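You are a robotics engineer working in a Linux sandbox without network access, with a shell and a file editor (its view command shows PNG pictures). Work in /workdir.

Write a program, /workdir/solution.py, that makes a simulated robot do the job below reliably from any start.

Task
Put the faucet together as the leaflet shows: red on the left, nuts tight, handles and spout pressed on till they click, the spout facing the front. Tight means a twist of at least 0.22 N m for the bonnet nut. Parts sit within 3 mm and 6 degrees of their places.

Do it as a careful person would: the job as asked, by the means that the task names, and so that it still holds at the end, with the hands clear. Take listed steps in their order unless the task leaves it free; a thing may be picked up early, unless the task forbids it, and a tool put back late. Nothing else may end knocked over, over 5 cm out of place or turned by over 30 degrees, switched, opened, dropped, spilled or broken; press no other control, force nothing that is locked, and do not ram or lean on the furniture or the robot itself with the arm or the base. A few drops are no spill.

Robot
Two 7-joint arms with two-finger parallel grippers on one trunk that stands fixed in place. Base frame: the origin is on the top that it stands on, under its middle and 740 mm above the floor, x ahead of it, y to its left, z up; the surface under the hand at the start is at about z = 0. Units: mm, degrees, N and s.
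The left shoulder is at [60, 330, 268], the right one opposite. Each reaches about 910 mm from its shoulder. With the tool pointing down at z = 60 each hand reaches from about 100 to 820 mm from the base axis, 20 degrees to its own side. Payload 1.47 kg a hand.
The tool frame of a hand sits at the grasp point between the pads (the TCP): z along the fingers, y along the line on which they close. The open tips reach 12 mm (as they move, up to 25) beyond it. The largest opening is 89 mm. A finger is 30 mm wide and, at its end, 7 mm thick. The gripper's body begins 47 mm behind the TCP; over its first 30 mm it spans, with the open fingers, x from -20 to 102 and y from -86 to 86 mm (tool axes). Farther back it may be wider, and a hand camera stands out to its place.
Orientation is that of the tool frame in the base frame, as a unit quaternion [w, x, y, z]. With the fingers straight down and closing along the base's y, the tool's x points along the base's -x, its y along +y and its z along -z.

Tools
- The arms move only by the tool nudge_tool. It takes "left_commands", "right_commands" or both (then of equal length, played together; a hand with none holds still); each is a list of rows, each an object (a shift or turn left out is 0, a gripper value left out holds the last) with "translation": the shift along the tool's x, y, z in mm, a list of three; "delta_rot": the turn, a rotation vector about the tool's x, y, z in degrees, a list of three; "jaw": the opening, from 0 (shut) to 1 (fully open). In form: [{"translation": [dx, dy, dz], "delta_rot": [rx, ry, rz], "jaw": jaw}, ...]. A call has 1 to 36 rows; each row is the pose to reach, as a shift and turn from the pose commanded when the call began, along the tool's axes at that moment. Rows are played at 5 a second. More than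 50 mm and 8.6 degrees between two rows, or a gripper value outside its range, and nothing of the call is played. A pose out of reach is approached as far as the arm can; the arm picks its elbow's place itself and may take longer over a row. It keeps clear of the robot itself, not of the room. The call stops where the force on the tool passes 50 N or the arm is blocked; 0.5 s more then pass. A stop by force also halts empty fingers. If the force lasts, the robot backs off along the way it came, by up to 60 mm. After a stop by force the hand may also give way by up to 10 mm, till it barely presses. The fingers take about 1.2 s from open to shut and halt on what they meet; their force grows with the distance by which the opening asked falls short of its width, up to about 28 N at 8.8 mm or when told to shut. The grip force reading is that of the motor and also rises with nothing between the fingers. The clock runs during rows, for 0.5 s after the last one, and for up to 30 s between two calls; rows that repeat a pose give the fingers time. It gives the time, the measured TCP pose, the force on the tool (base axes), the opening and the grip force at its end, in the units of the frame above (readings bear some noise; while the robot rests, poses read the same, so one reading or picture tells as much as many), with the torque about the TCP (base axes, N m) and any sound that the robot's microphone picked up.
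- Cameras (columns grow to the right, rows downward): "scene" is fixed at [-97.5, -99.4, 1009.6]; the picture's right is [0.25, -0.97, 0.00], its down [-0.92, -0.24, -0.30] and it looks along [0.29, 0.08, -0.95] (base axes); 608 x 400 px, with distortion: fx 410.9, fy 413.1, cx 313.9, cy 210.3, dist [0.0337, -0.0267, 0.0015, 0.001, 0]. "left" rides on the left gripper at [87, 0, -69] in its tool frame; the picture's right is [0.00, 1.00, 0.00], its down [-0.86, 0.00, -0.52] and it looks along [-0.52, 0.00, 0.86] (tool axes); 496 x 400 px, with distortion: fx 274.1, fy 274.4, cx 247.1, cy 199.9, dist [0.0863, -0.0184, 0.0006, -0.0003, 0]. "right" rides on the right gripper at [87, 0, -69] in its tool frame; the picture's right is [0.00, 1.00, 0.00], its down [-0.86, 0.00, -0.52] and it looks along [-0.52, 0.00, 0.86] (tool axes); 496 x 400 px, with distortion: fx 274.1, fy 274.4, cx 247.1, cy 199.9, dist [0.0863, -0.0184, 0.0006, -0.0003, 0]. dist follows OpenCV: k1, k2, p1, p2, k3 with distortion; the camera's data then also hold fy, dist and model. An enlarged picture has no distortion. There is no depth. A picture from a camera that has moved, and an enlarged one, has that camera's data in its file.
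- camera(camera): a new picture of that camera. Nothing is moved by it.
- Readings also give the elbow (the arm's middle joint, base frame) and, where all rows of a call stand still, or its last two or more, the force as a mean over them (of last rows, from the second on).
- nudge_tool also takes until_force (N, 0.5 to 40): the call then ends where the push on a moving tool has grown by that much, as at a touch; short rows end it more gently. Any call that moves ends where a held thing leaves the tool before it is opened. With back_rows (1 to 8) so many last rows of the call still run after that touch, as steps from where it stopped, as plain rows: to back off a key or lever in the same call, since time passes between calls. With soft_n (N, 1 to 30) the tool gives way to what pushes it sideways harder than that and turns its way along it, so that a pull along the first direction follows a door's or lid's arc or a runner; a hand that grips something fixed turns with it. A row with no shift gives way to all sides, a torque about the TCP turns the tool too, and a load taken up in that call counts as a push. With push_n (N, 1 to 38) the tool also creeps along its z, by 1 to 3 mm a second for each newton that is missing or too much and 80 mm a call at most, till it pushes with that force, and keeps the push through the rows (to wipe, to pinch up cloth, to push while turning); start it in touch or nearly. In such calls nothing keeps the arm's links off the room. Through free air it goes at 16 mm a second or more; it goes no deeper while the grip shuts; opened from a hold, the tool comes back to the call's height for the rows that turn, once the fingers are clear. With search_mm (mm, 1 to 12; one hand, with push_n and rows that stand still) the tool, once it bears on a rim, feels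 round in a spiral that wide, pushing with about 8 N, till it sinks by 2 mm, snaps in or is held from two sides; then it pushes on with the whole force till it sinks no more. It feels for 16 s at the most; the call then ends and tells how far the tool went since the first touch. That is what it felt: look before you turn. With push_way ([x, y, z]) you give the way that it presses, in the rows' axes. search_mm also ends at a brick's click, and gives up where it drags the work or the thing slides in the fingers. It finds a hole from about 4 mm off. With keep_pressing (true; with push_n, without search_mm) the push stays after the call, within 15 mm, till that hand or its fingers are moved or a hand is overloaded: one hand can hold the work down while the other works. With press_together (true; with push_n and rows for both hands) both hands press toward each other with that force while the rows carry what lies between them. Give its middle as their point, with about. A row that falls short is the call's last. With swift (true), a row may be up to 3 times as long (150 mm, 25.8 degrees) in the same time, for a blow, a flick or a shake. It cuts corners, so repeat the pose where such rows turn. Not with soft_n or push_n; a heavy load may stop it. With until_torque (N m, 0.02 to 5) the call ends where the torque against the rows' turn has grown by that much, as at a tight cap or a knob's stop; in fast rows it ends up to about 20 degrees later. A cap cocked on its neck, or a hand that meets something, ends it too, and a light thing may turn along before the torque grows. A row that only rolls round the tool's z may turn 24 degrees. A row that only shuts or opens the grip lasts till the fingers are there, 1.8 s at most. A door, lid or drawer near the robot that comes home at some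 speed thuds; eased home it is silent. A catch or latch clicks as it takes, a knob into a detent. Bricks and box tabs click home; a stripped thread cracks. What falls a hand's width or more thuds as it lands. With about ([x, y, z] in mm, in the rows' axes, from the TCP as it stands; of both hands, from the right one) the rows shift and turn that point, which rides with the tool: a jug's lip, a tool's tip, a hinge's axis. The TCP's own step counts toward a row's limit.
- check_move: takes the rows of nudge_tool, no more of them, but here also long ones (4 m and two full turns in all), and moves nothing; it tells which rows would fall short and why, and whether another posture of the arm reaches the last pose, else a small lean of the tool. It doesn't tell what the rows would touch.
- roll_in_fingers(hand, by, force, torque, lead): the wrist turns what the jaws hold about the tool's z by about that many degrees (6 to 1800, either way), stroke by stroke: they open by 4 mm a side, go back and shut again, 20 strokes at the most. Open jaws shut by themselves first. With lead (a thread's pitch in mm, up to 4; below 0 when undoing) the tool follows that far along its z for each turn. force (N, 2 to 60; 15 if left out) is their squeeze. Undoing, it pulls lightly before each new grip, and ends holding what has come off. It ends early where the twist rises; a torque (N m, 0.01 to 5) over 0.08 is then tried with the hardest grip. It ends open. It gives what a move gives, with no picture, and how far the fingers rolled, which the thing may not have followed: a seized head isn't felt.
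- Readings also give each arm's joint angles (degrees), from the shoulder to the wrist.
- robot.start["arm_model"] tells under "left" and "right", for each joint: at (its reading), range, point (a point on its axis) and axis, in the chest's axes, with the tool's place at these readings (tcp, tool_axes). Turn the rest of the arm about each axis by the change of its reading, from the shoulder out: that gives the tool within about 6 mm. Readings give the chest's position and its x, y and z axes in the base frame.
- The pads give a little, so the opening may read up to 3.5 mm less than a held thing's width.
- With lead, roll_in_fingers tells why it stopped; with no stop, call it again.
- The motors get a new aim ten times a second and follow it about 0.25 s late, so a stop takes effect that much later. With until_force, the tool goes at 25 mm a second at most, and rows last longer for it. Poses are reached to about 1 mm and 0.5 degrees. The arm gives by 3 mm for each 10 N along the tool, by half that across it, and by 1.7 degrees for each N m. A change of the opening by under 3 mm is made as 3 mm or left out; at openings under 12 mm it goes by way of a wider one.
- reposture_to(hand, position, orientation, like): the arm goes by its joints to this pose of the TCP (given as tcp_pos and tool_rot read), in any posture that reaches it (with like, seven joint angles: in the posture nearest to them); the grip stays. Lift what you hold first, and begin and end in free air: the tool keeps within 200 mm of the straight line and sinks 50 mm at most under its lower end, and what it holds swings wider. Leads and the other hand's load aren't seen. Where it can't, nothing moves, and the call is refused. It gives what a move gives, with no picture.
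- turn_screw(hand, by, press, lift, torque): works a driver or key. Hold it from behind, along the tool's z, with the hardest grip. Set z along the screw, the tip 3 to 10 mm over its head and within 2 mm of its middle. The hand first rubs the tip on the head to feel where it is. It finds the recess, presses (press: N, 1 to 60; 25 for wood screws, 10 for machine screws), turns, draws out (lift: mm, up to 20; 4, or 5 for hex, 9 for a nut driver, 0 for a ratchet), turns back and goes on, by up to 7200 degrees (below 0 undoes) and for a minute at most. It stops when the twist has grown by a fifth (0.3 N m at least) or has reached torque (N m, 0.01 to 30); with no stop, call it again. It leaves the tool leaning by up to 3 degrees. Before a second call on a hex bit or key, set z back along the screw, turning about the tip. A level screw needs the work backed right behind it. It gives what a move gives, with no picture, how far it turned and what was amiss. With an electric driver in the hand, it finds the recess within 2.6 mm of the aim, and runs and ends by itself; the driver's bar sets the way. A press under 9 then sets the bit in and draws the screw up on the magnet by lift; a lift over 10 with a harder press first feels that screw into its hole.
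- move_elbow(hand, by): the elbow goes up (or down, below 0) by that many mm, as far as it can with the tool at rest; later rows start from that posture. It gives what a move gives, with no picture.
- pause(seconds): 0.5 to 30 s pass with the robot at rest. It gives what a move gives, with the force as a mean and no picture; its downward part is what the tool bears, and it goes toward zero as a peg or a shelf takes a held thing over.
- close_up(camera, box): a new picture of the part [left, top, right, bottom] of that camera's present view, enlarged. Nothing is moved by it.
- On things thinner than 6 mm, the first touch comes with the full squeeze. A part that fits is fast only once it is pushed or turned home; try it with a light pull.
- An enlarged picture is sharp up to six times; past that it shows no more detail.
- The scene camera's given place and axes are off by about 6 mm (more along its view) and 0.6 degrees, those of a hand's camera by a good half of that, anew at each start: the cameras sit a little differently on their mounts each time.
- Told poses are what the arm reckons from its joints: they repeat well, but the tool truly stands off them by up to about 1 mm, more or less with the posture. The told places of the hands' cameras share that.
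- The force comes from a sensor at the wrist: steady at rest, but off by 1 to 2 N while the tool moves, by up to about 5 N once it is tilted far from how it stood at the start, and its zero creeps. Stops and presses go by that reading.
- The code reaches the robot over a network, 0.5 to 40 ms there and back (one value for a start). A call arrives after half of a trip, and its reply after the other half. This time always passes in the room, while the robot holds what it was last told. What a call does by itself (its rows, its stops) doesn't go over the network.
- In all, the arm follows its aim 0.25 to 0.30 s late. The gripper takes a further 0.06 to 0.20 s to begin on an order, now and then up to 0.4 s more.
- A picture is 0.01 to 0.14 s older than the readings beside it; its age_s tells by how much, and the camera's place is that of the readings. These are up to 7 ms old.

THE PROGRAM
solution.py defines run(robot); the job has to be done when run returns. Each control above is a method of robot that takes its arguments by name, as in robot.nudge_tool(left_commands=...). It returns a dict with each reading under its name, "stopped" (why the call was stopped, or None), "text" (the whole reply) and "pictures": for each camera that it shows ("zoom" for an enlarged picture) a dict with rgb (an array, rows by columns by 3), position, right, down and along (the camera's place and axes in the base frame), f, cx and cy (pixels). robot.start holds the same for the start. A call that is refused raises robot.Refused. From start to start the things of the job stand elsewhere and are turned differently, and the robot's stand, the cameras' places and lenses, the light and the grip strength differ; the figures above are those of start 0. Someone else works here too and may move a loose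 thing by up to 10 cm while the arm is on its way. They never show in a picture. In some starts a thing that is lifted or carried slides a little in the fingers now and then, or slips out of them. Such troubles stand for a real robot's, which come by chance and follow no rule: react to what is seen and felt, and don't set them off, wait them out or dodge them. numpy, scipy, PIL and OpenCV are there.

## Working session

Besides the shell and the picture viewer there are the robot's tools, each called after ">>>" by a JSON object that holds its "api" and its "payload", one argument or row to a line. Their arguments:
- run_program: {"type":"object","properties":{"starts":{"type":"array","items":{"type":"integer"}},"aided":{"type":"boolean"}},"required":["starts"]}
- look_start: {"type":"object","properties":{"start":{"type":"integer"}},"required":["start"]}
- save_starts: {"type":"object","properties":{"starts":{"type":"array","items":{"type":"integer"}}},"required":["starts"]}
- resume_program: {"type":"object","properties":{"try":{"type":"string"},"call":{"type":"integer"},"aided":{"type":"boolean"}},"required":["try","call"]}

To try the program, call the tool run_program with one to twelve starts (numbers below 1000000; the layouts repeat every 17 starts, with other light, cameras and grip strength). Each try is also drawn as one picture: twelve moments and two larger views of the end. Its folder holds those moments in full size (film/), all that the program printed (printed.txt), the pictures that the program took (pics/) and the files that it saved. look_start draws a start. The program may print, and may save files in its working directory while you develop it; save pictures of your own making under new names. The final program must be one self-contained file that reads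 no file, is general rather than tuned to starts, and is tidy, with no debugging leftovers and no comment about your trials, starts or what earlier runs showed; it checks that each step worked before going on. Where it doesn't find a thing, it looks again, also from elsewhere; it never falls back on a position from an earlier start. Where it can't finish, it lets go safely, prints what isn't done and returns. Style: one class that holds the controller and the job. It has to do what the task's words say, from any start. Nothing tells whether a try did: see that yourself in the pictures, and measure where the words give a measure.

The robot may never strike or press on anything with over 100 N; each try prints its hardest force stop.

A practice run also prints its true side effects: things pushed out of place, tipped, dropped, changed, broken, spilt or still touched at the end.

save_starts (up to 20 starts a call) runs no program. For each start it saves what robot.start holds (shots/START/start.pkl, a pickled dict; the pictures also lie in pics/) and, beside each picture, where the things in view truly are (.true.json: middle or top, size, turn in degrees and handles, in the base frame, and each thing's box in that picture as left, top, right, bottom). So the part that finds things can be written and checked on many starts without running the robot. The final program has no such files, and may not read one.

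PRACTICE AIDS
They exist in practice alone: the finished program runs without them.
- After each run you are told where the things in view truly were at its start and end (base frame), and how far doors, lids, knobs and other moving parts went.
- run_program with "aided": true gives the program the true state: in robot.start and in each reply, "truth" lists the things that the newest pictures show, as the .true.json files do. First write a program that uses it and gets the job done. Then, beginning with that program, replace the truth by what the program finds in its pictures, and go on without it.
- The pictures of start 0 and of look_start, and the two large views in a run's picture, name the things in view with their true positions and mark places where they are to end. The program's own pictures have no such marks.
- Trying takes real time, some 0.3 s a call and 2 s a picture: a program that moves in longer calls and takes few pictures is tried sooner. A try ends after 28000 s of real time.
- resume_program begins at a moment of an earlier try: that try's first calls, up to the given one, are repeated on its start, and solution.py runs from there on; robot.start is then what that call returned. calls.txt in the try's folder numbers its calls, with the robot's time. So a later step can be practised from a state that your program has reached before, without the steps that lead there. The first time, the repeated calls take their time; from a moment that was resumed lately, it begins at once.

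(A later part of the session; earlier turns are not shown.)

```bash
cd /workdir && cat src/b_move.py
```

```text
    # ------------------------------------------------------------ the arms

    def tool(self, hand=None):
        hand = hand or self.hand
        w, x, y, z = self.state[hand + "_tool_rot"]
        pose = shift(*self.state[hand + "_tcp_pos"])
        pose[:3, :3] = Rotation.from_quat([x, y, z, w]).as_matrix()
        return pose

    def opening(self):
        return self.state[self.hand + "_opening"]

    def force(self):
        return np.array(self.state[self.hand + "_force"])

    def chain(self, hand, angles):
        """The tool's pose and the joints' points and axes at these joint angles."""
        model, chest = self.robot.start["arm_model"][hand], self.robot.start["chest position"]
        pose, points, axes = shift(*chest), [], []
        for point, axis, angle in zip(model["point"], np.array(model["axis"]), angles - model["at"]):
            points.append(carry(pose, point))
            axes.append(pose[:3, :3] @ axis)
            joint = turn(*axis * angle)
            joint[:3, 3] = point - carry(joint, point)
            pose = pose @ joint
        tool = shift(*model["tcp"])
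        tool[:3, :3] = np.transpose(model["tool_axes"])
        return pose @ tool, np.array(points), np.array(axes)

    def shoulder(self, hand):
        return np.add(self.robot.start["arm_model"][hand]["point"][0], self.robot.start["chest position"])

    def from_other_arm(self, hand, point):
        return norm((point - self.shoulder(hand) * (1, -1, 1))[:2])

    def from_trunk(self, point):
        """The level direction from the nearer shoulder to a point."""
        return unit((point - self.shoulder("left" if point[1] > 0 else "right")) * (1, 1, 0))

    def polar(self, hand, pose):
        """A tool pose as bearing and distance from the shoulder, height, lean (two values) and yaw."""
        out, along = place_of(pose) - self.shoulder(hand), pose[:3, 2]
        lean = unit(np.cross(-UP, along)) * angle_between(-UP, along)
        yaw = bearing((turn(*-lean) @ pose @ DOWN)[:3, 0])
        return np.array([bearing(out), norm(out[:2]), pose[2, 3], lean[0], lean[1], yaw])

    def from_polar(self, hand, values):
        angle, out, z, lean_x, lean_y, yaw = values
        x, y, _ = self.shoulder(hand) + carry(turn(z=angle), (out, 0, 0))
        return shift(x, y, z) @ turn(lean_x, lean_y) @ turn(z=yaw) @ DOWN

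    def posture(self, hand, pose):
        """Joint angles for a pose with the elbow up, the joints' points, and what is left to go."""
        angle, *_, yaw = self.polar(hand, pose)
        angles = np.array([-SIDE[hand] * angle, 0, 0, 110, 0, 70, wrap(SIDE[hand] * (yaw - angle) + 180)])
        for _ in range(25):
            tool, points, axes = self.chain(hand, angles)
            miss = np.r_[place_of(pose) - place_of(tool), 5 * turn_of(pose @ inv(tool))]
            if norm(miss) < 0.5:
                break
            rates = np.c_[np.radians(np.cross(axes, place_of(tool) - points)), 5 * axes]
            rates[2] = 0
            change = rates @ np.linalg.solve(rates.T @ rates + 0.05 * np.eye(6), miss)
            angles = angles + change * min(1, 25 / abs(change).max())
        angles[6] = wrap(angles[6])
        return angles, points, norm(miss)

    def reaches(self, hand, pose):
        """Whether the arm takes this pose with room in its joints and its wrist clear of things."""
        if self.from_other_arm(hand, carry(pose, -250 * UP)) < 205:
            return False
        angles, points, miss = self.posture(hand, pose)
        if miss > 1 or not (38 < angles[3] < 176 and abs(angles[4]) < 110 and 12 < angles[5] < 165
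                            and abs(angles[1]) < 105 and abs(angles[6]) < 160):
            return False
        return self.clearance(points[5:], self.things(but=[self.stands]), 90) >= 90

    def hand_skin(self, opening):
        """Points on the fingers at this opening."""
        key = round(opening)
        if key not in self.hand_skins:
            self.hand_skins[key] = np.vstack([box_skin(*each, 6) for each in finger_boxes(key)])
        return self.hand_skins[key]

    @staticmethod
    def clearance(points, things, most=30.0):
        """The least distance from points to things, as far as it is under a limit."""
        for thing in things:
            middle = carry(thing.pose, thing.shape.middle)
            near = points[norm(points - middle, axis=1) < thing.shape.radius + max(most, 0)]
            if len(near):
                most = min(most, distance(thing.shape, thing.pose, near).min())
        return most

    def room(self, pose, opening, things):
        """The room round the hand at this pose. Its body needs more than the fingers do."""
        fingers, body = carry(pose, self.hand_skin(opening)), carry(pose, HAND_BODY)
        if fingers[:, 2].min() < 1.2 or body[:, 2].min() < 8:
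            return -1.0
        return min(self.clearance(fingers, things), self.clearance(body, things, 35) - 5)

    def play(self, poses, opening=None, **options):
        """Takes the working hand through these poses. Tells the last reply."""
        hand = self.hand
        while poses:
            back = inv(self.aim[hand])
            count = next((k for k, pose in enumerate(poses[:36]) if norm(turn_of(back @ pose)) > 170), 36)
            batch, poses = poses[:count], poses[count:]
            rows = self.rows(batch)
            if opening is not None:
                rows[0]["jaw"] = min(opening / FULL_OPENING, 1.0)
            reply = self.robot.nudge_tool(**{hand + "_commands": rows}, **options)
            self.state.update(reply)
            reply["short"] = bool(reply["stopped"]) or "out of reach" in reply["text"]
            if "as far along as the tool got" in reply["text"]:
                way = unit(place_of(batch[-1] - self.aim[hand]))
                self.aim[hand] = shift(*way * (way @ place_of(self.tool() - self.aim[hand]))) @ self.aim[hand]
                break
            if reply["short"]:
                self.aim[hand] = self.tool()
                break
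            self.aim[hand] = batch[-1]
        return reply

    def rows(self, poses):
        """Poses as rows of a call. Their turns count on past half a turn."""
        rows, last = [], np.zeros(3)
        for pose in poses:
            step = inv(self.aim[self.hand]) @ pose
            spin = turn_of(step)
            last = spin if norm(spin - last) < 180 else spin - 360 * unit(spin)
            rows.append({"translation": place_of(step).tolist(), "delta_rot": last.tolist()})
        return rows

    @staticmethod
    def straight(start, goal, step):
        way, spin = place_of(goal) - place_of(start), turn_of(inv(start) @ goal)
        count = int(max(1, np.ceil(norm(way) / step), np.ceil(norm(spin) / 8)))
        return [shift(*way * t) @ start @ turn(*spin * t) for t in np.linspace(0, 1, count + 1)[1:]]

    def line(self, goal, step=20.0, **options):
        return self.play(self.straight(self.aim[self.hand], goal, step), **options)

    def glide(self, poses, **options):
        """A move through free air. Where the tool comes to rest tells what the arm is aiming at."""
        reply = self.play(poses + poses[-1:], **options)
        if reply["short"]:
            raise RuntimeError("a move ended early: " + (reply["stopped"] or "out of reach"))
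        off = inv(self.aim[self.hand]) @ self.tool()
        share = 1.0 if norm(place_of(off)) > 1.8 or norm(turn_of(off)) > 0.9 else 0.35
        self.aim[self.hand] = self.aim[self.hand] @ shift(*share * place_of(off)) @ turn(*share * turn_of(off))

    def go(self, goal, step=20.0, **options):
        self.glide(self.straight(self.aim[self.hand], goal, step), **options)

    def jaws(self, opening):
        rows = [{"jaw": min(opening / FULL_OPENING, 1.0)}]
        self.state.update(self.robot.nudge_tool(**{self.hand + "_commands": rows}))

    def routes(self, start, goal, opening, load=None, twist=None, margin=18):
        """Lists of poses up, round the shoulder and down, that keep a margin from all things.

        They go directly, with the arm drawn in, or by way of the open bench ahead of the trunk.
        The wrist turns the way that keeps it inside its range. A load is points in the tool's frame.
        """
        hand, others = self.hand, self.things(but=[self.stands])
        a, b = self.polar(hand, start), self.polar(hand, goal)
        first, last = (self.posture(hand, pose)[0] for pose in (start, goal))
        twist = self.state[hand + "_joint angles"][6] if twist is None else twist
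        spin = SIDE[hand] * (last[6] - twist - wrap(first[6] - twist)) + b[0] - a[0]
        b[5] = a[5] + spin + wrap(b[5] - a[5] - spin)
        points = np.vstack([self.hand_skin(opening)[::3], HAND_BODY] + ([] if load is None else [load]))
        ends = min(self.clearance(carry(pose, points), [self.stands]) for pose in (start, goal))

        def leg(here, there):
            change = abs(there - here)
            length = np.hypot(np.radians(change[0]) * max(here[1], there[1]), norm(change[1:3]))
            rows = max(length / (40 if load is None else 25), (norm(change[3:5]) + change[5]) / 8, 1)
            return [self.from_polar(hand, here + t * (there - here)) for t in span(0, 1, 1 / rows)]

        def clear(pose):
            moved = carry(pose, points)
            return (moved[:, 2].min() > 70 and self.clearance(moved, others, margin) >= margin
                    and self.clearance(moved, [self.stands]) >= min(ends - 8, margin / 2))

        def arm_clear(pose):
            angles, joints, miss = self.posture(hand, pose)
            bent = miss < 1 and angles[3] > 21 + margin / 2 or first[3] < 36 and norm(place_of(pose - start)) < 60
            return bent and self.clearance(joints[5:], others, 99) >= 62 + margin

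        exits = list(grid(1, (0, 0.18, -0.18))) if min(start[0, 3], goal[0, 3]) < 200 else []
        for ahead, radius in product([0 * UP] + exits, (None, 480, 360)):
            for height in np.arange(min(a[2], b[2]), 460, 20):
                corners = [np.r_[end[:2], max(end[2], height), end[3:]] for end in (a, b)]
                inner = [np.r_[self.polar(hand, shift(*max(220 - pose[0, 3], 0) * ahead) @ pose)[:2], corner[2:]]
                         for pose, corner in zip((start, goal), corners)]
                drawn = [np.r_[SIDE[hand] * max(SIDE[hand] * angle, -50), radius, z, 0, 0, yaw]
                         for angle, _, z, _, _, yaw in inner if radius]
                corners[1:1] = [inner[0], *drawn, inner[1]] if ahead.any() else drawn
                over = [pose for pair in zip(corners, corners[1:]) for pose in leg(*pair)]
                if all(map(clear, over)) and all(map(arm_clear, over[::2])):
                    yield self.straight(start, over[0], 30) + over[1:] + self.straight(over[-1], goal, 30)
                    break

    def allowed(self, poses):
        """Whether the robot itself finds these poses in reach and clear of its own links."""
        some = poses[::-1][::len(poses) // 36 + 1][::-1]
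        return "every row is in reach" in self.robot.check_move(**{self.hand + "_commands": self.rows(some)})["text"]

    def way_to(self, goal, opening=0.0, **options):
        """A route from here that the robot allows; else None."""
        load = carry(self.held.pose, self.held.part.shape.skin) if self.held else None
        routes = self.routes(self.aim[self.hand], goal, max(self.opening(), opening), load, **options)
        return next(filter(self.allowed, routes), None)

    def gets_to(self, goal, opening=None, **options):
        """Travels to a pose if there is a way to it. Tells if there was."""
        poses = self.way_to(goal, opening or 0, **options)
        if poses:
            self.glide(poses, opening=opening)
            self.raise_elbow()
        return bool(poses)

    def travel(self, goal, opening=None):
        if not (self.gets_to(goal, opening) or self.gets_to(goal, opening, margin=9)):
            raise RuntimeError("there is no clear way for the hand")

    def lift(self, height, step):
        """Lifts the hand: straight up or, where the arm can't, a little toward or away from the trunk."""
        tool = self.tool()
        inward, outward = unit((self.shoulder(self.hand) - place_of(tool)) * (1, 1, 0)), self.from_trunk(place_of(tool))
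        for aside in (0 * UP, 15 * inward, 30 * outward, 50 * inward):
            poses = self.straight(self.aim[self.hand], shift(*aside + max(height, 0) * UP) @ tool, step)
            if self.allowed(poses):
                return self.glide(poses)

    def raise_elbow(self):
        """Long moves let the elbow drift to a side, where the shoulder runs out of range: brings it back on top."""
        hand, tool = self.hand, self.aim[self.hand]
        if abs(self.state[hand + "_joint angles"][2]) < 28:
            return
        if self.held is None and self.clearance(carry(tool, np.vstack([HAND_BODY, 25 * UP])), self.things(), 70) >= 70 \
                and tool[2, 3] > 190:
            orientation = np.roll(Rotation.from_matrix(tool[:3, :3]).as_quat(), 1).tolist()
            with suppress(self.robot.Refused):
                self.state.update(self.robot.reposture_to(hand=hand, position=place_of(tool).tolist(),
                                                          orientation=orientation,
                                                          like=self.posture(hand, tool)[0].tolist()))
                return
        self.state.update(self.robot.move_elbow(hand=hand, by=150))

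    def park(self):
        side = SIDE[self.hand]
        self.travel(self.from_polar(self.hand, (75 * side, 440, 340, 0, 0, 180 + 45 * side)), FULL_OPENING)

    def use(self, hand):
        """Makes this the working hand; the other one gets out of its way."""
        if self.hand not in (hand, None):
            self.park()
        self.hand = hand
        self.body.pose = self.body_seen_by.get(hand, self.body.pose)
```

```bash
cd /workdir && cat src/e_plan.py
```

```text
    # ------------------------------------------------------------ choosing a grasp

    @staticmethod
    def resting(part):
        """A part's pose as it is taken: plumb on its foot, well inside the play of its hole, or as it lies."""
        axis = part.pose[:3, 2]
        if upright(part.pose):
            righting = unit(np.cross(axis, UP)) * angle_between(axis, UP) * (1 if part.stand is None else 0.5)
            return about(shift(*carry(part.pose, 12 * UP)), turn(*righting)) @ part.pose
        if part.shape.period:
            return part.pose
        return shift(*place_of(part.pose)) @ turn(z=bearing(axis)) @ turn(y=angle_between(axis, UP))

    @staticmethod
    def upright_grasps(shape, lean):
        """(Tool pose in the part's frame, width). A leaning tool holds with the low corner of its pads."""
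        x, tip, width = shape.grip
        return [(shift(x, 0, tip + 0.12 * lean) @ turn(z=yaw) @ turn(y=angle)
                 @ shift(-8 * np.sign(angle), 0, tip_reach(width)) @ DOWN, width)
                for yaw in range(0, 360, shape.period or 15) for angle in {lean, -lean}]

    def fallen_grasps(self, part):
        """(Tool pose in the part's frame, width), with the pads square to a piece of the part."""
        pose = self.resting(part)
        frames = [(hold @ turn(y=lean), width) for hold, width in part.shape.holds if abs((pose @ hold)[2, 1]) < 0.6
                  for lean in range(0, 360, 10)]
        return [(frame @ shift(corner, 0, tip_reach(width) - depth) @ DOWN, width) for frame, width in frames
                if (pose @ frame)[2, 2] > 0.5 for corner, depth in product((-11, -6, 0, 6, 11), (12, 6.5, 3.5, 2))]

    @staticmethod
    def off_the_mat(tools, width):
        """Which tool poses lean within bounds and keep the finger tips and the camera over the mat."""
        corners = np.vstack([grid((-15, 15), (-width / 2 - 10, width / 2 + 10), tip_reach(width)), (120, 0, -60)])
        return ((tools[..., 2, :3] @ corners.T).min(-1) + tools[..., 2, 3] > 1.2) & (tools[..., 2, 2] < -0.53)

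    @staticmethod
    def weakness(shape, grasp, width):
        """How poorly a grasp holds: by little of the pads, or far from the part's middle."""
        pads = carry(grasp, grid(span(-14, 14, 4), 0, tip_reach(width) - span(1, 22, 3)))
        bite = (distance(shape, np.eye(4), pads) < -0.2 * min(width, 20)).sum()
        return 60 / (1 + bite) + 0.05 * norm(carry(grasp, 14 * UP) - shape.middle)

    @staticmethod
    def times_tried(part, tool):
        return sum(norm((tool - old)[:3, :3]) < 0.5 and norm(place_of(tool - old)) < 15 for old in part.tried)

    def stance(self, hand, tool, width, things):
        """How awkward it is to take or let go at a tool pose, and the opening for it; None if it can't be done."""
        if self.room(tool, width, things) < 1:
            return None
        for gap in (22, 14, 7):
            room = min(self.room(shift(z=up) @ tool @ shift(z=-back), width + gap, things)
                       for up, back in ((0, 0), (15, 0), (35, 0), (70, 0), (0, 50)))
            if room > gap / 7:
                if not all(self.reaches(hand, shift(z=up) @ tool) for up in (0, 80)):
                    return None
                angles = self.posture(hand, tool)[0]
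                cost = (22 - gap) / 2 + max(0, 8 - room) + (angles[6] / 90) ** 2 + ((angles[3] - 122) / 40) ** 4
                return Record(cost=cost + (lean_of(tool) / 15) ** 2, opening=width + gap)
        return None

    def plans(self, part, grasps, goals, drops=(0,)):
        """Ways to take a part and leave it at one of these poses, the firm and easy ones first."""
        things, pose = self.things(but=[part]), self.resting(part)
        goals, itself = np.reshape(goals, (-1, 4, 4)), [Record(shape=part.shape, pose=pose)]
        grasps = [(self.weakness(part.shape, grasp, width) + 8 * self.times_tried(part, pose @ grasp), grasp, width)
                  for grasp, width in grasps
                  if self.off_the_mat(pose @ grasp, width) and self.off_the_mat(goals @ grasp, width).any()]
        grasps.sort(key=lambda each: each[0] + (lean_of(pose @ each[1]) / 25) ** 2)
        picks = (Record(hand=hand, grasp=grasp, width=width, take=take, cost=weakness + take.cost + (hand != self.hand))
                 for weakness, grasp, width in grasps
                 if min(self.room(shift(z=up) @ pose @ grasp, width + gap, itself) for up, gap in ((0, 3), (20, 14))) > 0.5
                 for hand in HANDS if (take := self.stance(hand, pose @ grasp, width, things)))
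        while some := sorted(islice(picks, 96), key=lambda pick: pick.cost):
            for first in range(0, len(some), 8):
                plans = [Record(**vars(pick), leave=leave, goal=goal, drop=drop)
                         for pick, drop in product(some[first:first + 8], drops)
                         for leave, goal in self.endings(pick, goals, drop, things)[:2]]
                yield from sorted(plans, key=lambda plan: plan.cost + plan.leave.cost + plan.drop)

    def endings(self, pick, goals, drop, things):
        """(Stance, goal) of the goals at which a part can be left from a grasp, the easiest first.

        A part that is laid down is best stood up later if it lies across the line from the shoulder.
        """
        goals, ways = goals[self.off_the_mat(goals @ pick.grasp, pick.width)], []
        leans = lean_of(goals @ pick.grasp)
        for goal in goals[leans < leans.min(initial=90) + 0.01]:
            leave = self.stance(pick.hand, shift(z=drop) @ goal @ pick.grasp, pick.width, things)
            if leave:
                leave.cost += 30 * (goal[:3, 2] @ self.from_trunk(place_of(goal)) + 0.2) ** 2
                ways.append((leave, goal))
        return sorted(ways, key=lambda way: way[0].cost)

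    def choose(self, part, plans):
        """The first plan that has a clear way and that the robot itself finds in reach, with a margin; else None."""
        for plan in islice(plans, 30):
            self.use(plan.hand)
            take, leave = self.resting(part) @ plan.grasp, shift(z=plan.drop) @ plan.goal @ plan.grasp
            take = shift(*-8 * self.from_trunk(place_of(take))) @ take
            there = self.way_to(take, plan.take.opening)
            onward = self.routes(take, leave, plan.width, carry(inv(plan.grasp), part.shape.skin),
                                 self.posture(self.hand, take)[0][6])
            if there and any(self.allowed(there + on[:4]) and self.allowed(there + on) for on in onward):
                return plan
        return None

    def plan_to_seat(self, part):
        seats = [self.body.pose @ part.seat @ turn(z=yaw) for yaw in range(0, 360, part.shape.period or 15)]
        drops = (0, 13) if part.shape is COLLAR else (0,)
        for lean in (0, 14, 26, 38):
            plan = self.choose(part, self.plans(part, self.upright_grasps(part.shape, lean), seats, drops))
            if plan:
                return plan
        self.shove(part)
        raise RuntimeError("it stood where neither hand could take it")

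    def shoves(self, part):
        """(Hand, start, end) of level strokes that would push a part, or one end of it, to where it has more room."""
        things, itself = self.things(but=[part]), [Record(shape=part.shape, pose=part.pose)]
        skin, spine = carry(part.pose, part.shape.skin), carry(part.pose, part.shape.spine[:, :3])
        heights = max(skin[:, 2].min(), 0) + 3, skin[:, 2].mean()
        spots = [np.r_[spot[:2], z] for z in heights for spot in (skin.mean(0), spine[0], spine[-1])]
        ways = circle(1, 0, step=0.26)[0]
        rooms = np.array([[self.clearance(skin + by * way, things, 80) for by in (0, 10, 35, 70)] for way in ways])
        ways = [ways[k] for k in np.argsort(-rooms.sum(1)) if rooms[k].min() > min(rooms[k, 0], 6) - 2]
        for lean, way, spot in product((0, 25, 50), ways, spots):
            for toward, yaw in product(range(0, 360, 45 if lean else 360), range(0, 360, 90)):
                tool = turn(*lean * carry(turn(z=toward), way)) @ turn(z=bearing(way) + yaw) @ DOWN
                tips = carry(tool, self.hand_skin(0))
                tool = shift(*spot - tips[tips[:, 2] < tips[:, 2].min() + 0.5].mean(0)) @ tool
                poses = [shift(*by * way) @ tool for by in span(40, 0, 8)]
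                while self.room(poses[-1], 0, things) > 3 > self.room(poses[-1], 0, itself):
                    poses.append(shift(*-5 * way) @ poses[-1])
                lifts = [pose @ shift(z=-up) for pose in (poses[-1], poses[0]) for up in (0, 30, 70)]
                if all(self.room(pose, 0, things) > 3 for pose in lifts + poses):
                    yield from ((hand, poses[-1], poses[0]) for hand in HANDS
                                if all(self.reaches(hand, pose) for pose in lifts))

    def free_spots(self, part):
        """Some roomy places on the mat, handy to an arm and not far from a part."""
        margin = part.shape.radius + 90
        spots = grid(span(160, 500, 20), span(self.bench[0, 1] + margin, self.bench[1, 1] - margin, 20))
        room = np.min([distance(thing.shape, thing.pose, spots + 15 * UP) for thing in self.things(but=[part])], 0)
        out = np.min([norm((spots - self.shoulder(hand))[:, :2], axis=1) for hand in HANDS], 0)
        merit = np.minimum(room - part.shape.radius, 80) - 0.08 * norm(spots - part.near, axis=1) - 0.15 * abs(out - 450)
        for _ in range(3):
            if room[merit.argmax()] > part.shape.radius:
                yield spots[merit.argmax()]
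            merit[norm(spots - spots[merit.argmax()], axis=1) < 150] = -np.inf

    def rests_for(self, part, tilt):
        """Poses in which a part can be put by: upright, or on its side at this tilt."""
        if part.stand is not None and not tilt:
            yaws = range(0, 360, 20) if self.block.pose is not None else ()
            poses = [self.block.pose @ part.stand @ turn(z=yaw) for yaw in yaws]
            others = self.things(but=[part, self.block])
            return [pose for pose in poses if self.clearance(carry(pose, part.shape.skin), others, 45) >= 45]
        spins = {0: range(0, 360, 15), 90: range(45, 360, 90), 360: (90, 270)}[part.shape.period] if tilt else [0]
        return self.in_the_open(part, [turn(y=tilt) @ turn(z=spin) for spin in spins])

    def in_the_open(self, part, attitudes):
        """Poses of a part on roomy places of the mat, in these attitudes and facing any way."""
        lying = [shift(*-carry(attitude, part.shape.middle)) @ attitude for attitude in attitudes]
        height = -carry(lying[0], part.shape.skin)[:, 2].min()
        return [shift(*spot + height * UP) @ turn(z=yaw) @ pose
                for spot in self.free_spots(part) for yaw in range(0, 360, 36) for pose in lying]
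```

```bash
cd /workdir && cat src/f_job.py
```

```text
    # ------------------------------------------------------------ taking and leaving

    def look_again(self, part):
        """Measures a part's pose from just above it."""
        before, part.near = part.pose, carry(part.pose, part.shape.middle)
        wide, close = self.glance(), self.shoot(carry(before, part.shape.skin), 12)
        if self.in_block(part):
            yaws = [self.block.pose @ turn(z=yaw) for yaw in span(-6, 6, 1.5)]
            self.note_block(self.fit([wide], BLOCK, self.search([wide], BLOCK, yaws, square(15, 1.5), 1.5)[1], STANDING))
            score, pose = self.lean_in_hole([close], part, self.block.pose @ part.stand)
        else:
            score, pose = self.locate([close], part, before, 6)
        if score < (0.55 if upright(before) and part is not self.spout else 0.35):
            part.pose = None
            raise RuntimeError("it is no longer where it was")
        part.pose = pose

    def take(self, part, plan):
        """Comes down gently round a part, grips it and lifts it free."""
        part.tried.append(self.resting(part) @ plan.grasp)
        self.travel(shift(z=45) @ part.tried[-1], FULL_OPENING)
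        self.look_again(part)
        tool = self.resting(part) @ plan.grasp
        if self.room(tool, plan.take.opening, self.things(but=[part])) < 0:
            raise RuntimeError("something has come in the way of the hand")
        self.jaws(plan.take.opening)
        self.go(shift(z=45) @ tool)
        self.come_down(tool)
        self.jaws(0)
        self.held = Record(part=part, pose=inv(plan.grasp), width=plan.width)
        self.check_hold()
        if upright(part.pose):
            self.look_at_grip()
        way = self.resting(part)[:3, 2] if upright(part.pose) else UP
        self.go(shift(*way * (part.shape.entry + 6)) @ self.tool(), 6)
        self.check_hold()

    def come_down(self, tool):
        """Lowers the empty hand to a pose, and lifts it again if it meets anything."""
        start = self.aim[self.hand]
        if self.line(tool, 5, until_force=6)["short"] and self.tool()[2, 3] > tool[2, 3] + 2:
            self.go(start)
            raise RuntimeError("the hand met something on its way down")

    def holds(self):
        return self.held is not None and 0.6 * self.held.width < self.opening() < self.held.width + 4

    def check_hold(self):
        if not self.holds():
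            raise RuntimeError("it is not in the fingers")
        self.held.part.near = carry(self.tool() @ self.held.pose, self.held.part.shape.middle)

    def held_shots(self):
        """Pictures of the held part: all of it and, of a long one, its key piece."""
        self.check_hold()
        shape, pose = self.held.part.shape, self.tool() @ self.held.pose
        shots = [self.shoot(carry(pose, shape.skin), 8)]
        return shots + ([self.shoot(carry(pose, shape.key[1] * UP), 24)] if shape.radius > 45 else [])

    def look_at_grip(self):
        """Measures how a part sits between the pads while it still stands on its foot."""
        part, tool, shots = self.held.part, self.tool(), self.held_shots()
        pose = tool @ self.held.pose
        pose[2, 3] = part.pose[2, 3]
        foot = shift(*carry(pose, 12 * UP) - place_of(tool)) @ tool
        slide, lean = (2, 0) if part.stand is None else (0.5, 4.5)
        poses = [about(foot, turn(y=angle)) @ pose for angle in span(-lean, lean, 0.3)]
        screens = self.screens(part)
        pose = self.search(shots, part.shape, poses, square(slide, 0.5), 0.4, screens=screens)[1]
        doubt = np.array([slide, slide, 0, 0.1 * lean, lean, 0])
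        self.held.pose = inv(tool) @ self.fit(shots, part.shape, pose, doubt, foot, screens, (1.0, 0.5))

    def look_in_hand(self):
        """Measures how the carried part sits between the pads, where it may have slid or swung."""
        part, shape, tool, shots = self.held.part, self.held.part.shape, self.tool(), self.held_shots()
        pose, pads, screens = tool @ self.held.pose, tool @ shift(z=14), self.screens(part)
        swings = [about(pads, turn(y=angle)) @ pose for angle in span(-12, 12, 120 / shape.radius)]
        slides = grid(span(-7, 7, 1), (0,), span(-3, 10, 1)) @ tool[:3, :3].T
        slid = self.search(shots, shape, swings, slides, 0.6, screens=screens)[1]
        plumb = upright(part.pose)
        doubt = np.array([3, 0.3, 1, 0.5, 5, bool(shape.period)] if plumb else [3, 0.3, 3, 2, 5, 2])
        guesses = [pose] + [self.fit(shots, shape, start, doubt, pads, screens) for start in (pose, slid)]
        scores = [self.search(shots, shape, [guess], grid(), 0.25, screens=screens)[0] for guess in guesses]
        self.scores = scores, [inv(tool) @ g for g in guesses]
        self.held.pose = inv(tool) @ guesses[np.argmax(np.add(scores, (0.03, 0.05, 0)))]

    def sink(self, tool, step=0.6):
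        """Sinks slowly to a pose, or till something is touched. Tells how far the tool stays over it."""
        self.line(shift(z=-1.5) @ tool, step, until_force=2.5)
        self.check_hold()
        return self.tool()[2, 3] - tool[2, 3]

    def push(self, lowest, force):
        """Pushes down step by step and gives way to the sides, to a height, a force or a click. Tells if it clicked."""
        for _ in range(60):
            load = self.force() - self.unloaded
            if load[2] > force or self.tool()[2, 3] < lowest:
                break
            if "snap" in self.play([shift(*0.12 * load[:2], -1.2) @ self.aim[self.hand]] * 3)["text"]:
                return True
        return False

    def look_at_goal(self, goal, base):
        """The held part's goal on a base as seen from just above, which makes up for the errors of this posture."""
        part, tool, top = self.held.part, self.tool(), base.shape.skin[:, 2].max()
        guides = [base] + [under for under in self.parts[:4] if under.done and norm((under.pose - goal)[:2, 3]) < 10]
        shot = self.shoot(grid(goal[0, 3], goal[1, 3], (top - 6, top + 34)), 22)
        screens = self.screens(part) + [Record(shape=part.shape, pose=tool @ self.held.pose)]
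        offsets = square(2.4, 0.15) if base is self.body else square(5, 0.25)
        scores = sum(self.likeness(shot, guide.shape, guide.pose, offsets, 0.3, screens) for guide in guides)
        return shift(*offsets[(scores - 0.06 * (norm(offsets, axis=1) / offsets.max()) ** 2).argmax()]) @ goal

    def feel_way_in(self, goal, entry):
        """Lowers the held part to a goal. On a rim it tries all round; more finely once it is hemmed in."""
        height, level, probes = entry + 1, np.inf, [np.zeros(3)]
        for tries in range(1, 61):
            probe = probes.pop(0)
            tool = shift(*probe) @ goal @ inv(self.held.pose)
            self.go(shift(z=height + 2.5) @ tool, 10)
            sideways = (self.force() - self.unloaded) * (1, 1, 0)
            height = self.sink(tool)
            if 1.0 < height < self.held.part.shape.snug:
                self.push(tool[2, 3] - 3, 22)
                self.ease()
                self.look_in_hand()
                height = (self.tool() @ self.held.pose - goal)[2, 3]
            if height < self.held.part.shape.slack:
                return
            if height < level - 3:
                level, goal, probes = height, shift(*probe / 2) @ goal, list(PROBES)
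            elif norm(sideways) > 1.5:
                goal, probes = shift(*0.4 * unit(sideways)) @ goal, list(PROBES / 2)
            if not probes:
                break
            if tries % 3 == 0:
                self.look_in_hand()
        raise RuntimeError("it doesn't go onto its seat")

    def let_go(self, pose, opening):
        """Opens the hand on a part that now rests at this pose, and draws the hand off it."""
        part, self.held = self.held.part, None
        part.pose = pose
        self.ease()
        self.jaws(opening)
        back = self.tool() @ shift(z=-50)
        rise = carry(pose, part.shape.skin)[:, 2].max() + 20 - carry(back, self.hand_skin(opening))[:, 2].min()
        self.glide(self.straight(self.tool(), back, 8) + self.straight(back, shift(z=max(rise, 0)) @ back, 15))

    def hover(self, goal):
        """The tool pose that has the held part well over a goal."""
        return shift(z=self.held.part.shape.entry + 50) @ goal @ inv(self.held.pose)

    def leave(self, plan, base):
        """Carries the held part to its goal, on a base or else on the mat, and lets go of it there."""
        part = self.held.part
        self.travel(self.hover(plan.goal))
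        self.look_in_hand()
        self.unloaded = self.force()
        if base:
            self.feel_way_in(shift(z=plan.drop) @ self.look_at_goal(plan.goal, base), part.shape.entry - plan.drop)
        else:
            self.go(shift(z=20) @ plan.goal @ inv(self.held.pose), 10)
            self.sink(shift(z=-2) @ plan.goal @ inv(self.held.pose))
        self.let_go(plan.goal, plan.leave.opening)

    def put_by(self, plan):
        part = self.held.part
        in_hole = part.stand is not None and upright(plan.goal)
        self.leave(plan, self.block if in_hole else None)
        if in_hole:
            part.stand = inv(self.block.pose) @ plan.goal

    def ease(self):
        """Takes the load off the hand, so that nothing springs when it opens or lifts."""
        for _ in range(4):
            load = self.force() - self.unloaded
            if norm(load) < 3:
                break
            self.play([shift(*load * (0.12, 0.12, 0.22)) @ self.aim[self.hand]] * 2)

    def stand_up(self, part, most):
        """Sets a fallen part upright or, if that is more awkward than a limit, first lays it down more handily."""
        grasps, standing = self.fallen_grasps(part), self.rests_for(part, part.shape.rights)
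        for goals, limit in ((standing, most), (self.rests_for(part, part.shape.side), np.inf), (standing, np.inf),
                             (self.in_the_open(part, [self.resting(part)]), np.inf)):
            plan = self.choose(part, (plan for plan in islice(self.plans(part, grasps, goals), 60) if plan.cost < limit))
            if plan:
                self.take(part, plan)
                return self.put_by(plan)
        self.shove(part)

    def shove(self, part):
        """Pushes a part that can't be gripped toward the open, with the shut finger tips."""
        for hand, start, end in islice(self.shoves(part), 40):
            self.use(hand)
            above = start @ shift(z=-70)
            way = self.way_to(above)
            if way and self.allowed(way + [start, end]):
                self.travel(above)
                self.jaws(0)
                self.come_down(start)
                self.line(end, 3, until_force=8)
                part.near, part.pose = carry(self.tool(), tip_reach(0) * UP), None
                back = shift(*3 * unit(place_of(start - end))) @ self.tool()
                return self.glide([back] + self.straight(back, back @ shift(z=-70), 10))
        raise RuntimeError("neither hand can get at it")

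    # ------------------------------------------------------------ the steps

    def measure(self, part, home, sides=(-110, 110)):
        """Looks at a part on its seat from some sides and notes its pose."""
        middle, skin = carry(home, part.shape.middle), carry(home, part.shape.skin)
        shots = [self.shoot(skin, 8) for _ in self.circle_round(middle, 300, sides)]
        if not shots:
            raise RuntimeError("no camera gets a view of its seat")
        if part.stand is not None:
            score, pose = self.lean_in_hole(shots, part, home)
        else:
            screens = self.screens(part)
            yaws = [home @ turn(z=yaw) for yaw in (range(-20, 21, 4) if part.shape.period else [0])]
            pose = self.search(shots, part.shape, yaws, grid(zs=span(-6, 22, 1)), 0.6, screens=screens)[1]
            score, pose = self.locate(shots, part, pose, doubt=np.array([1, 1, 3, 0, 0, 5]))
        part.pose = pose if score > 0.45 else None

    def check_seat(self, part, lower=0.0, most_turn=5.0):
        """Raises unless a part sits at its place. One that is still loose is then put on anew."""
        home = self.body.pose @ part.seat @ shift(z=-lower)
        self.measure(part, home)
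        if part.pose is not None:
            off = inv(home) @ part.pose
            if norm(place_of(off)) < 2.6 and abs(turn_of(off)[2]) < most_turn:
                part.pose = home
                return
        part.placed = part.clicked or part.turned > 0
        part.pose = home if part.placed else part.pose
        raise RuntimeError("it doesn't sit at its place")

    def over(self, part, x, tip, opening, sweep=0):
        """An upright tool pose on a fitted part, with room for the hand to turn on by a sweep; else None."""
        spot, things = self.body.pose @ part.seat @ shift(x, 0, tip + tip_reach(opening)), self.things(but=[part])
        tools = [spot @ turn(z=yaw) @ DOWN for yaw in range(0, 360, 15)]
        for tool in sorted(tools, key=lambda tool: abs(self.posture(self.hand, tool @ turn(z=sweep / 2))[0][6])):
            turned = [tool @ turn(z=angle) for angle in span(0, sweep, 15)]
            if all(self.clearance(carry(pose, HAND_BODY), things) > 12 and self.reaches(self.hand, pose) for pose in turned):
                return tool
        return None

    def tighten(self, part):
        """Runs a bonnet nut down, stroke by stroke, till the wrist feels the twist that is asked."""
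        tool, sweep = next(((tool, sweep) for sweep in (180, 120, 60)
                            if (tool := self.over(part, 0, 4, 34, sweep)) is not None), (None, 0))
        if tool is None:
            raise RuntimeError("the hand has no room to turn")
        self.travel(shift(z=45) @ tool, 46)
        self.come_down(shift(z=-part.turned * PITCH / 360) @ tool)
        while part.turned < 2200:
            reply = self.robot.roll_in_fingers(hand=self.hand, by=sweep, lead=PITCH, torque=TIGHT)
            self.state.update(reply)
            self.aim[self.hand] = self.tool()
            part.turned += reply["fingers rolled"]
            if "rose to the torque" in reply["text"]:
                self.go(shift(z=45) @ self.tool(), 10)
                return
            self.go(shift(z=-min(part.turned * PITCH / 360, 5)) @ tool @ turn(z=sweep / 2))
            self.go(shift(z=-min(part.turned * PITCH / 360, 5)) @ tool)
        raise RuntimeError("it doesn't get tight")

    def press_home(self, part):
        """Presses on a part with the shut finger tips, harder and harder, till it clicks."""
        tool = self.over(part, part.shape.grip[0], part.shape.skin[:, 2].max(), 0)
        if tool is None:
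            raise RuntimeError("the hand has no room to press")
        self.travel(shift(z=25) @ tool)
        self.jaws(0)
        self.go(shift(z=10) @ tool)
        self.unloaded = self.force()
        touch = self.line(shift(z=-4) @ tool, 1.5, until_force=4)
        part.clicked = "snap" in touch["text"] or self.push(tool[2, 3] - 8, 41)
        self.ease()
        self.go(shift(z=25) @ self.aim[self.hand], 8)
        if not part.clicked:
            raise RuntimeError("it didn't click")

    def install(self, part):
        if not part.placed:
            self.make_ready(part)
            plan = self.plan_to_seat(part)
            self.take(part, plan)
            self.leave(plan, self.body)
            part.placed = True
        if part.shape is NUT:
            self.tighten(part)
        elif part.shape.period and not part.clicked:
            self.check_seat(part, most_turn=3.0)
            self.press_home(part)
        self.check_seat(part, THREAD if part.shape is NUT else 0)
        part.done = True

    def make_ready(self, part):
        """Sees to it that a part is known and stands upright."""
        for most in (35, 45, 60, np.inf, np.inf):
            if part.pose is None:
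                self.seek(part)
            part.near = carry(part.pose, part.shape.middle)
            if upright(part.pose):
                return
            self.stand_up(part, most)
            part.pose = None
        raise RuntimeError("it doesn't stay upright")

    def recover(self):
        """After a step went wrong: puts down what is held and lifts the hand clear."""
        if self.held:
            self.jaws(0)
        if self.held and not self.holds():
            self.held.part.pose, width, self.held = None, self.held.width, None
            self.jaws(max(width, self.opening()) + 7)
        self.lift(min(240 - self.tool()[2, 3], 60), 6)
        if self.held:
            part, pick = self.held.part, Record(hand=self.hand, grasp=inv(self.held.pose), width=self.held.width)
            for goals in (self.rests_for(part, 0), self.rests_for(part, part.shape.side), part.pose):
                for leave, goal in self.endings(pick, np.reshape(goals, (-1, 4, 4)), 0, self.things())[:3]:
                    if self.way_to(self.hover(goal), margin=9):
                        return self.put_by(Record(goal=goal, drop=0, leave=leave))
            self.sink(shift(z=-self.tool()[2, 3]) @ self.tool(), 2)
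            self.let_go(self.tool() @ self.held.pose, self.opening() + 7)
            part.pose = None

    def withdraw(self, _):
        self.recover()
        self.park()

    def attempt(self, step, thing):
        """Does a step on a thing, anew from what is then seen and felt if it goes wrong. Tells if it worked."""
        for failures in range(8):
            try:
                if failures:
                    self.recover()
                step(thing)
                return True
            except (RuntimeError, ValueError, self.robot.Refused) as trouble:
                print(f"{thing.name}: {trouble}")
        return False

    def run(self):
        if self.attempt(self.survey, self.body):
            for part in (self.spout, self.rod):  # fallen, they may lie across the faucet body
                self.attempt(self.make_ready, part)
            for part in self.parts:
                if not self.attempt(self.install, part):
                    break
        self.attempt(self.withdraw, self.stands)
        undone = [part.name for part in self.parts if not part.done]
        print("Not fitted: " + ", ".join(undone) if undone else "The faucet is put together.")


def run(robot):
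    FaucetJob(robot).run()
```

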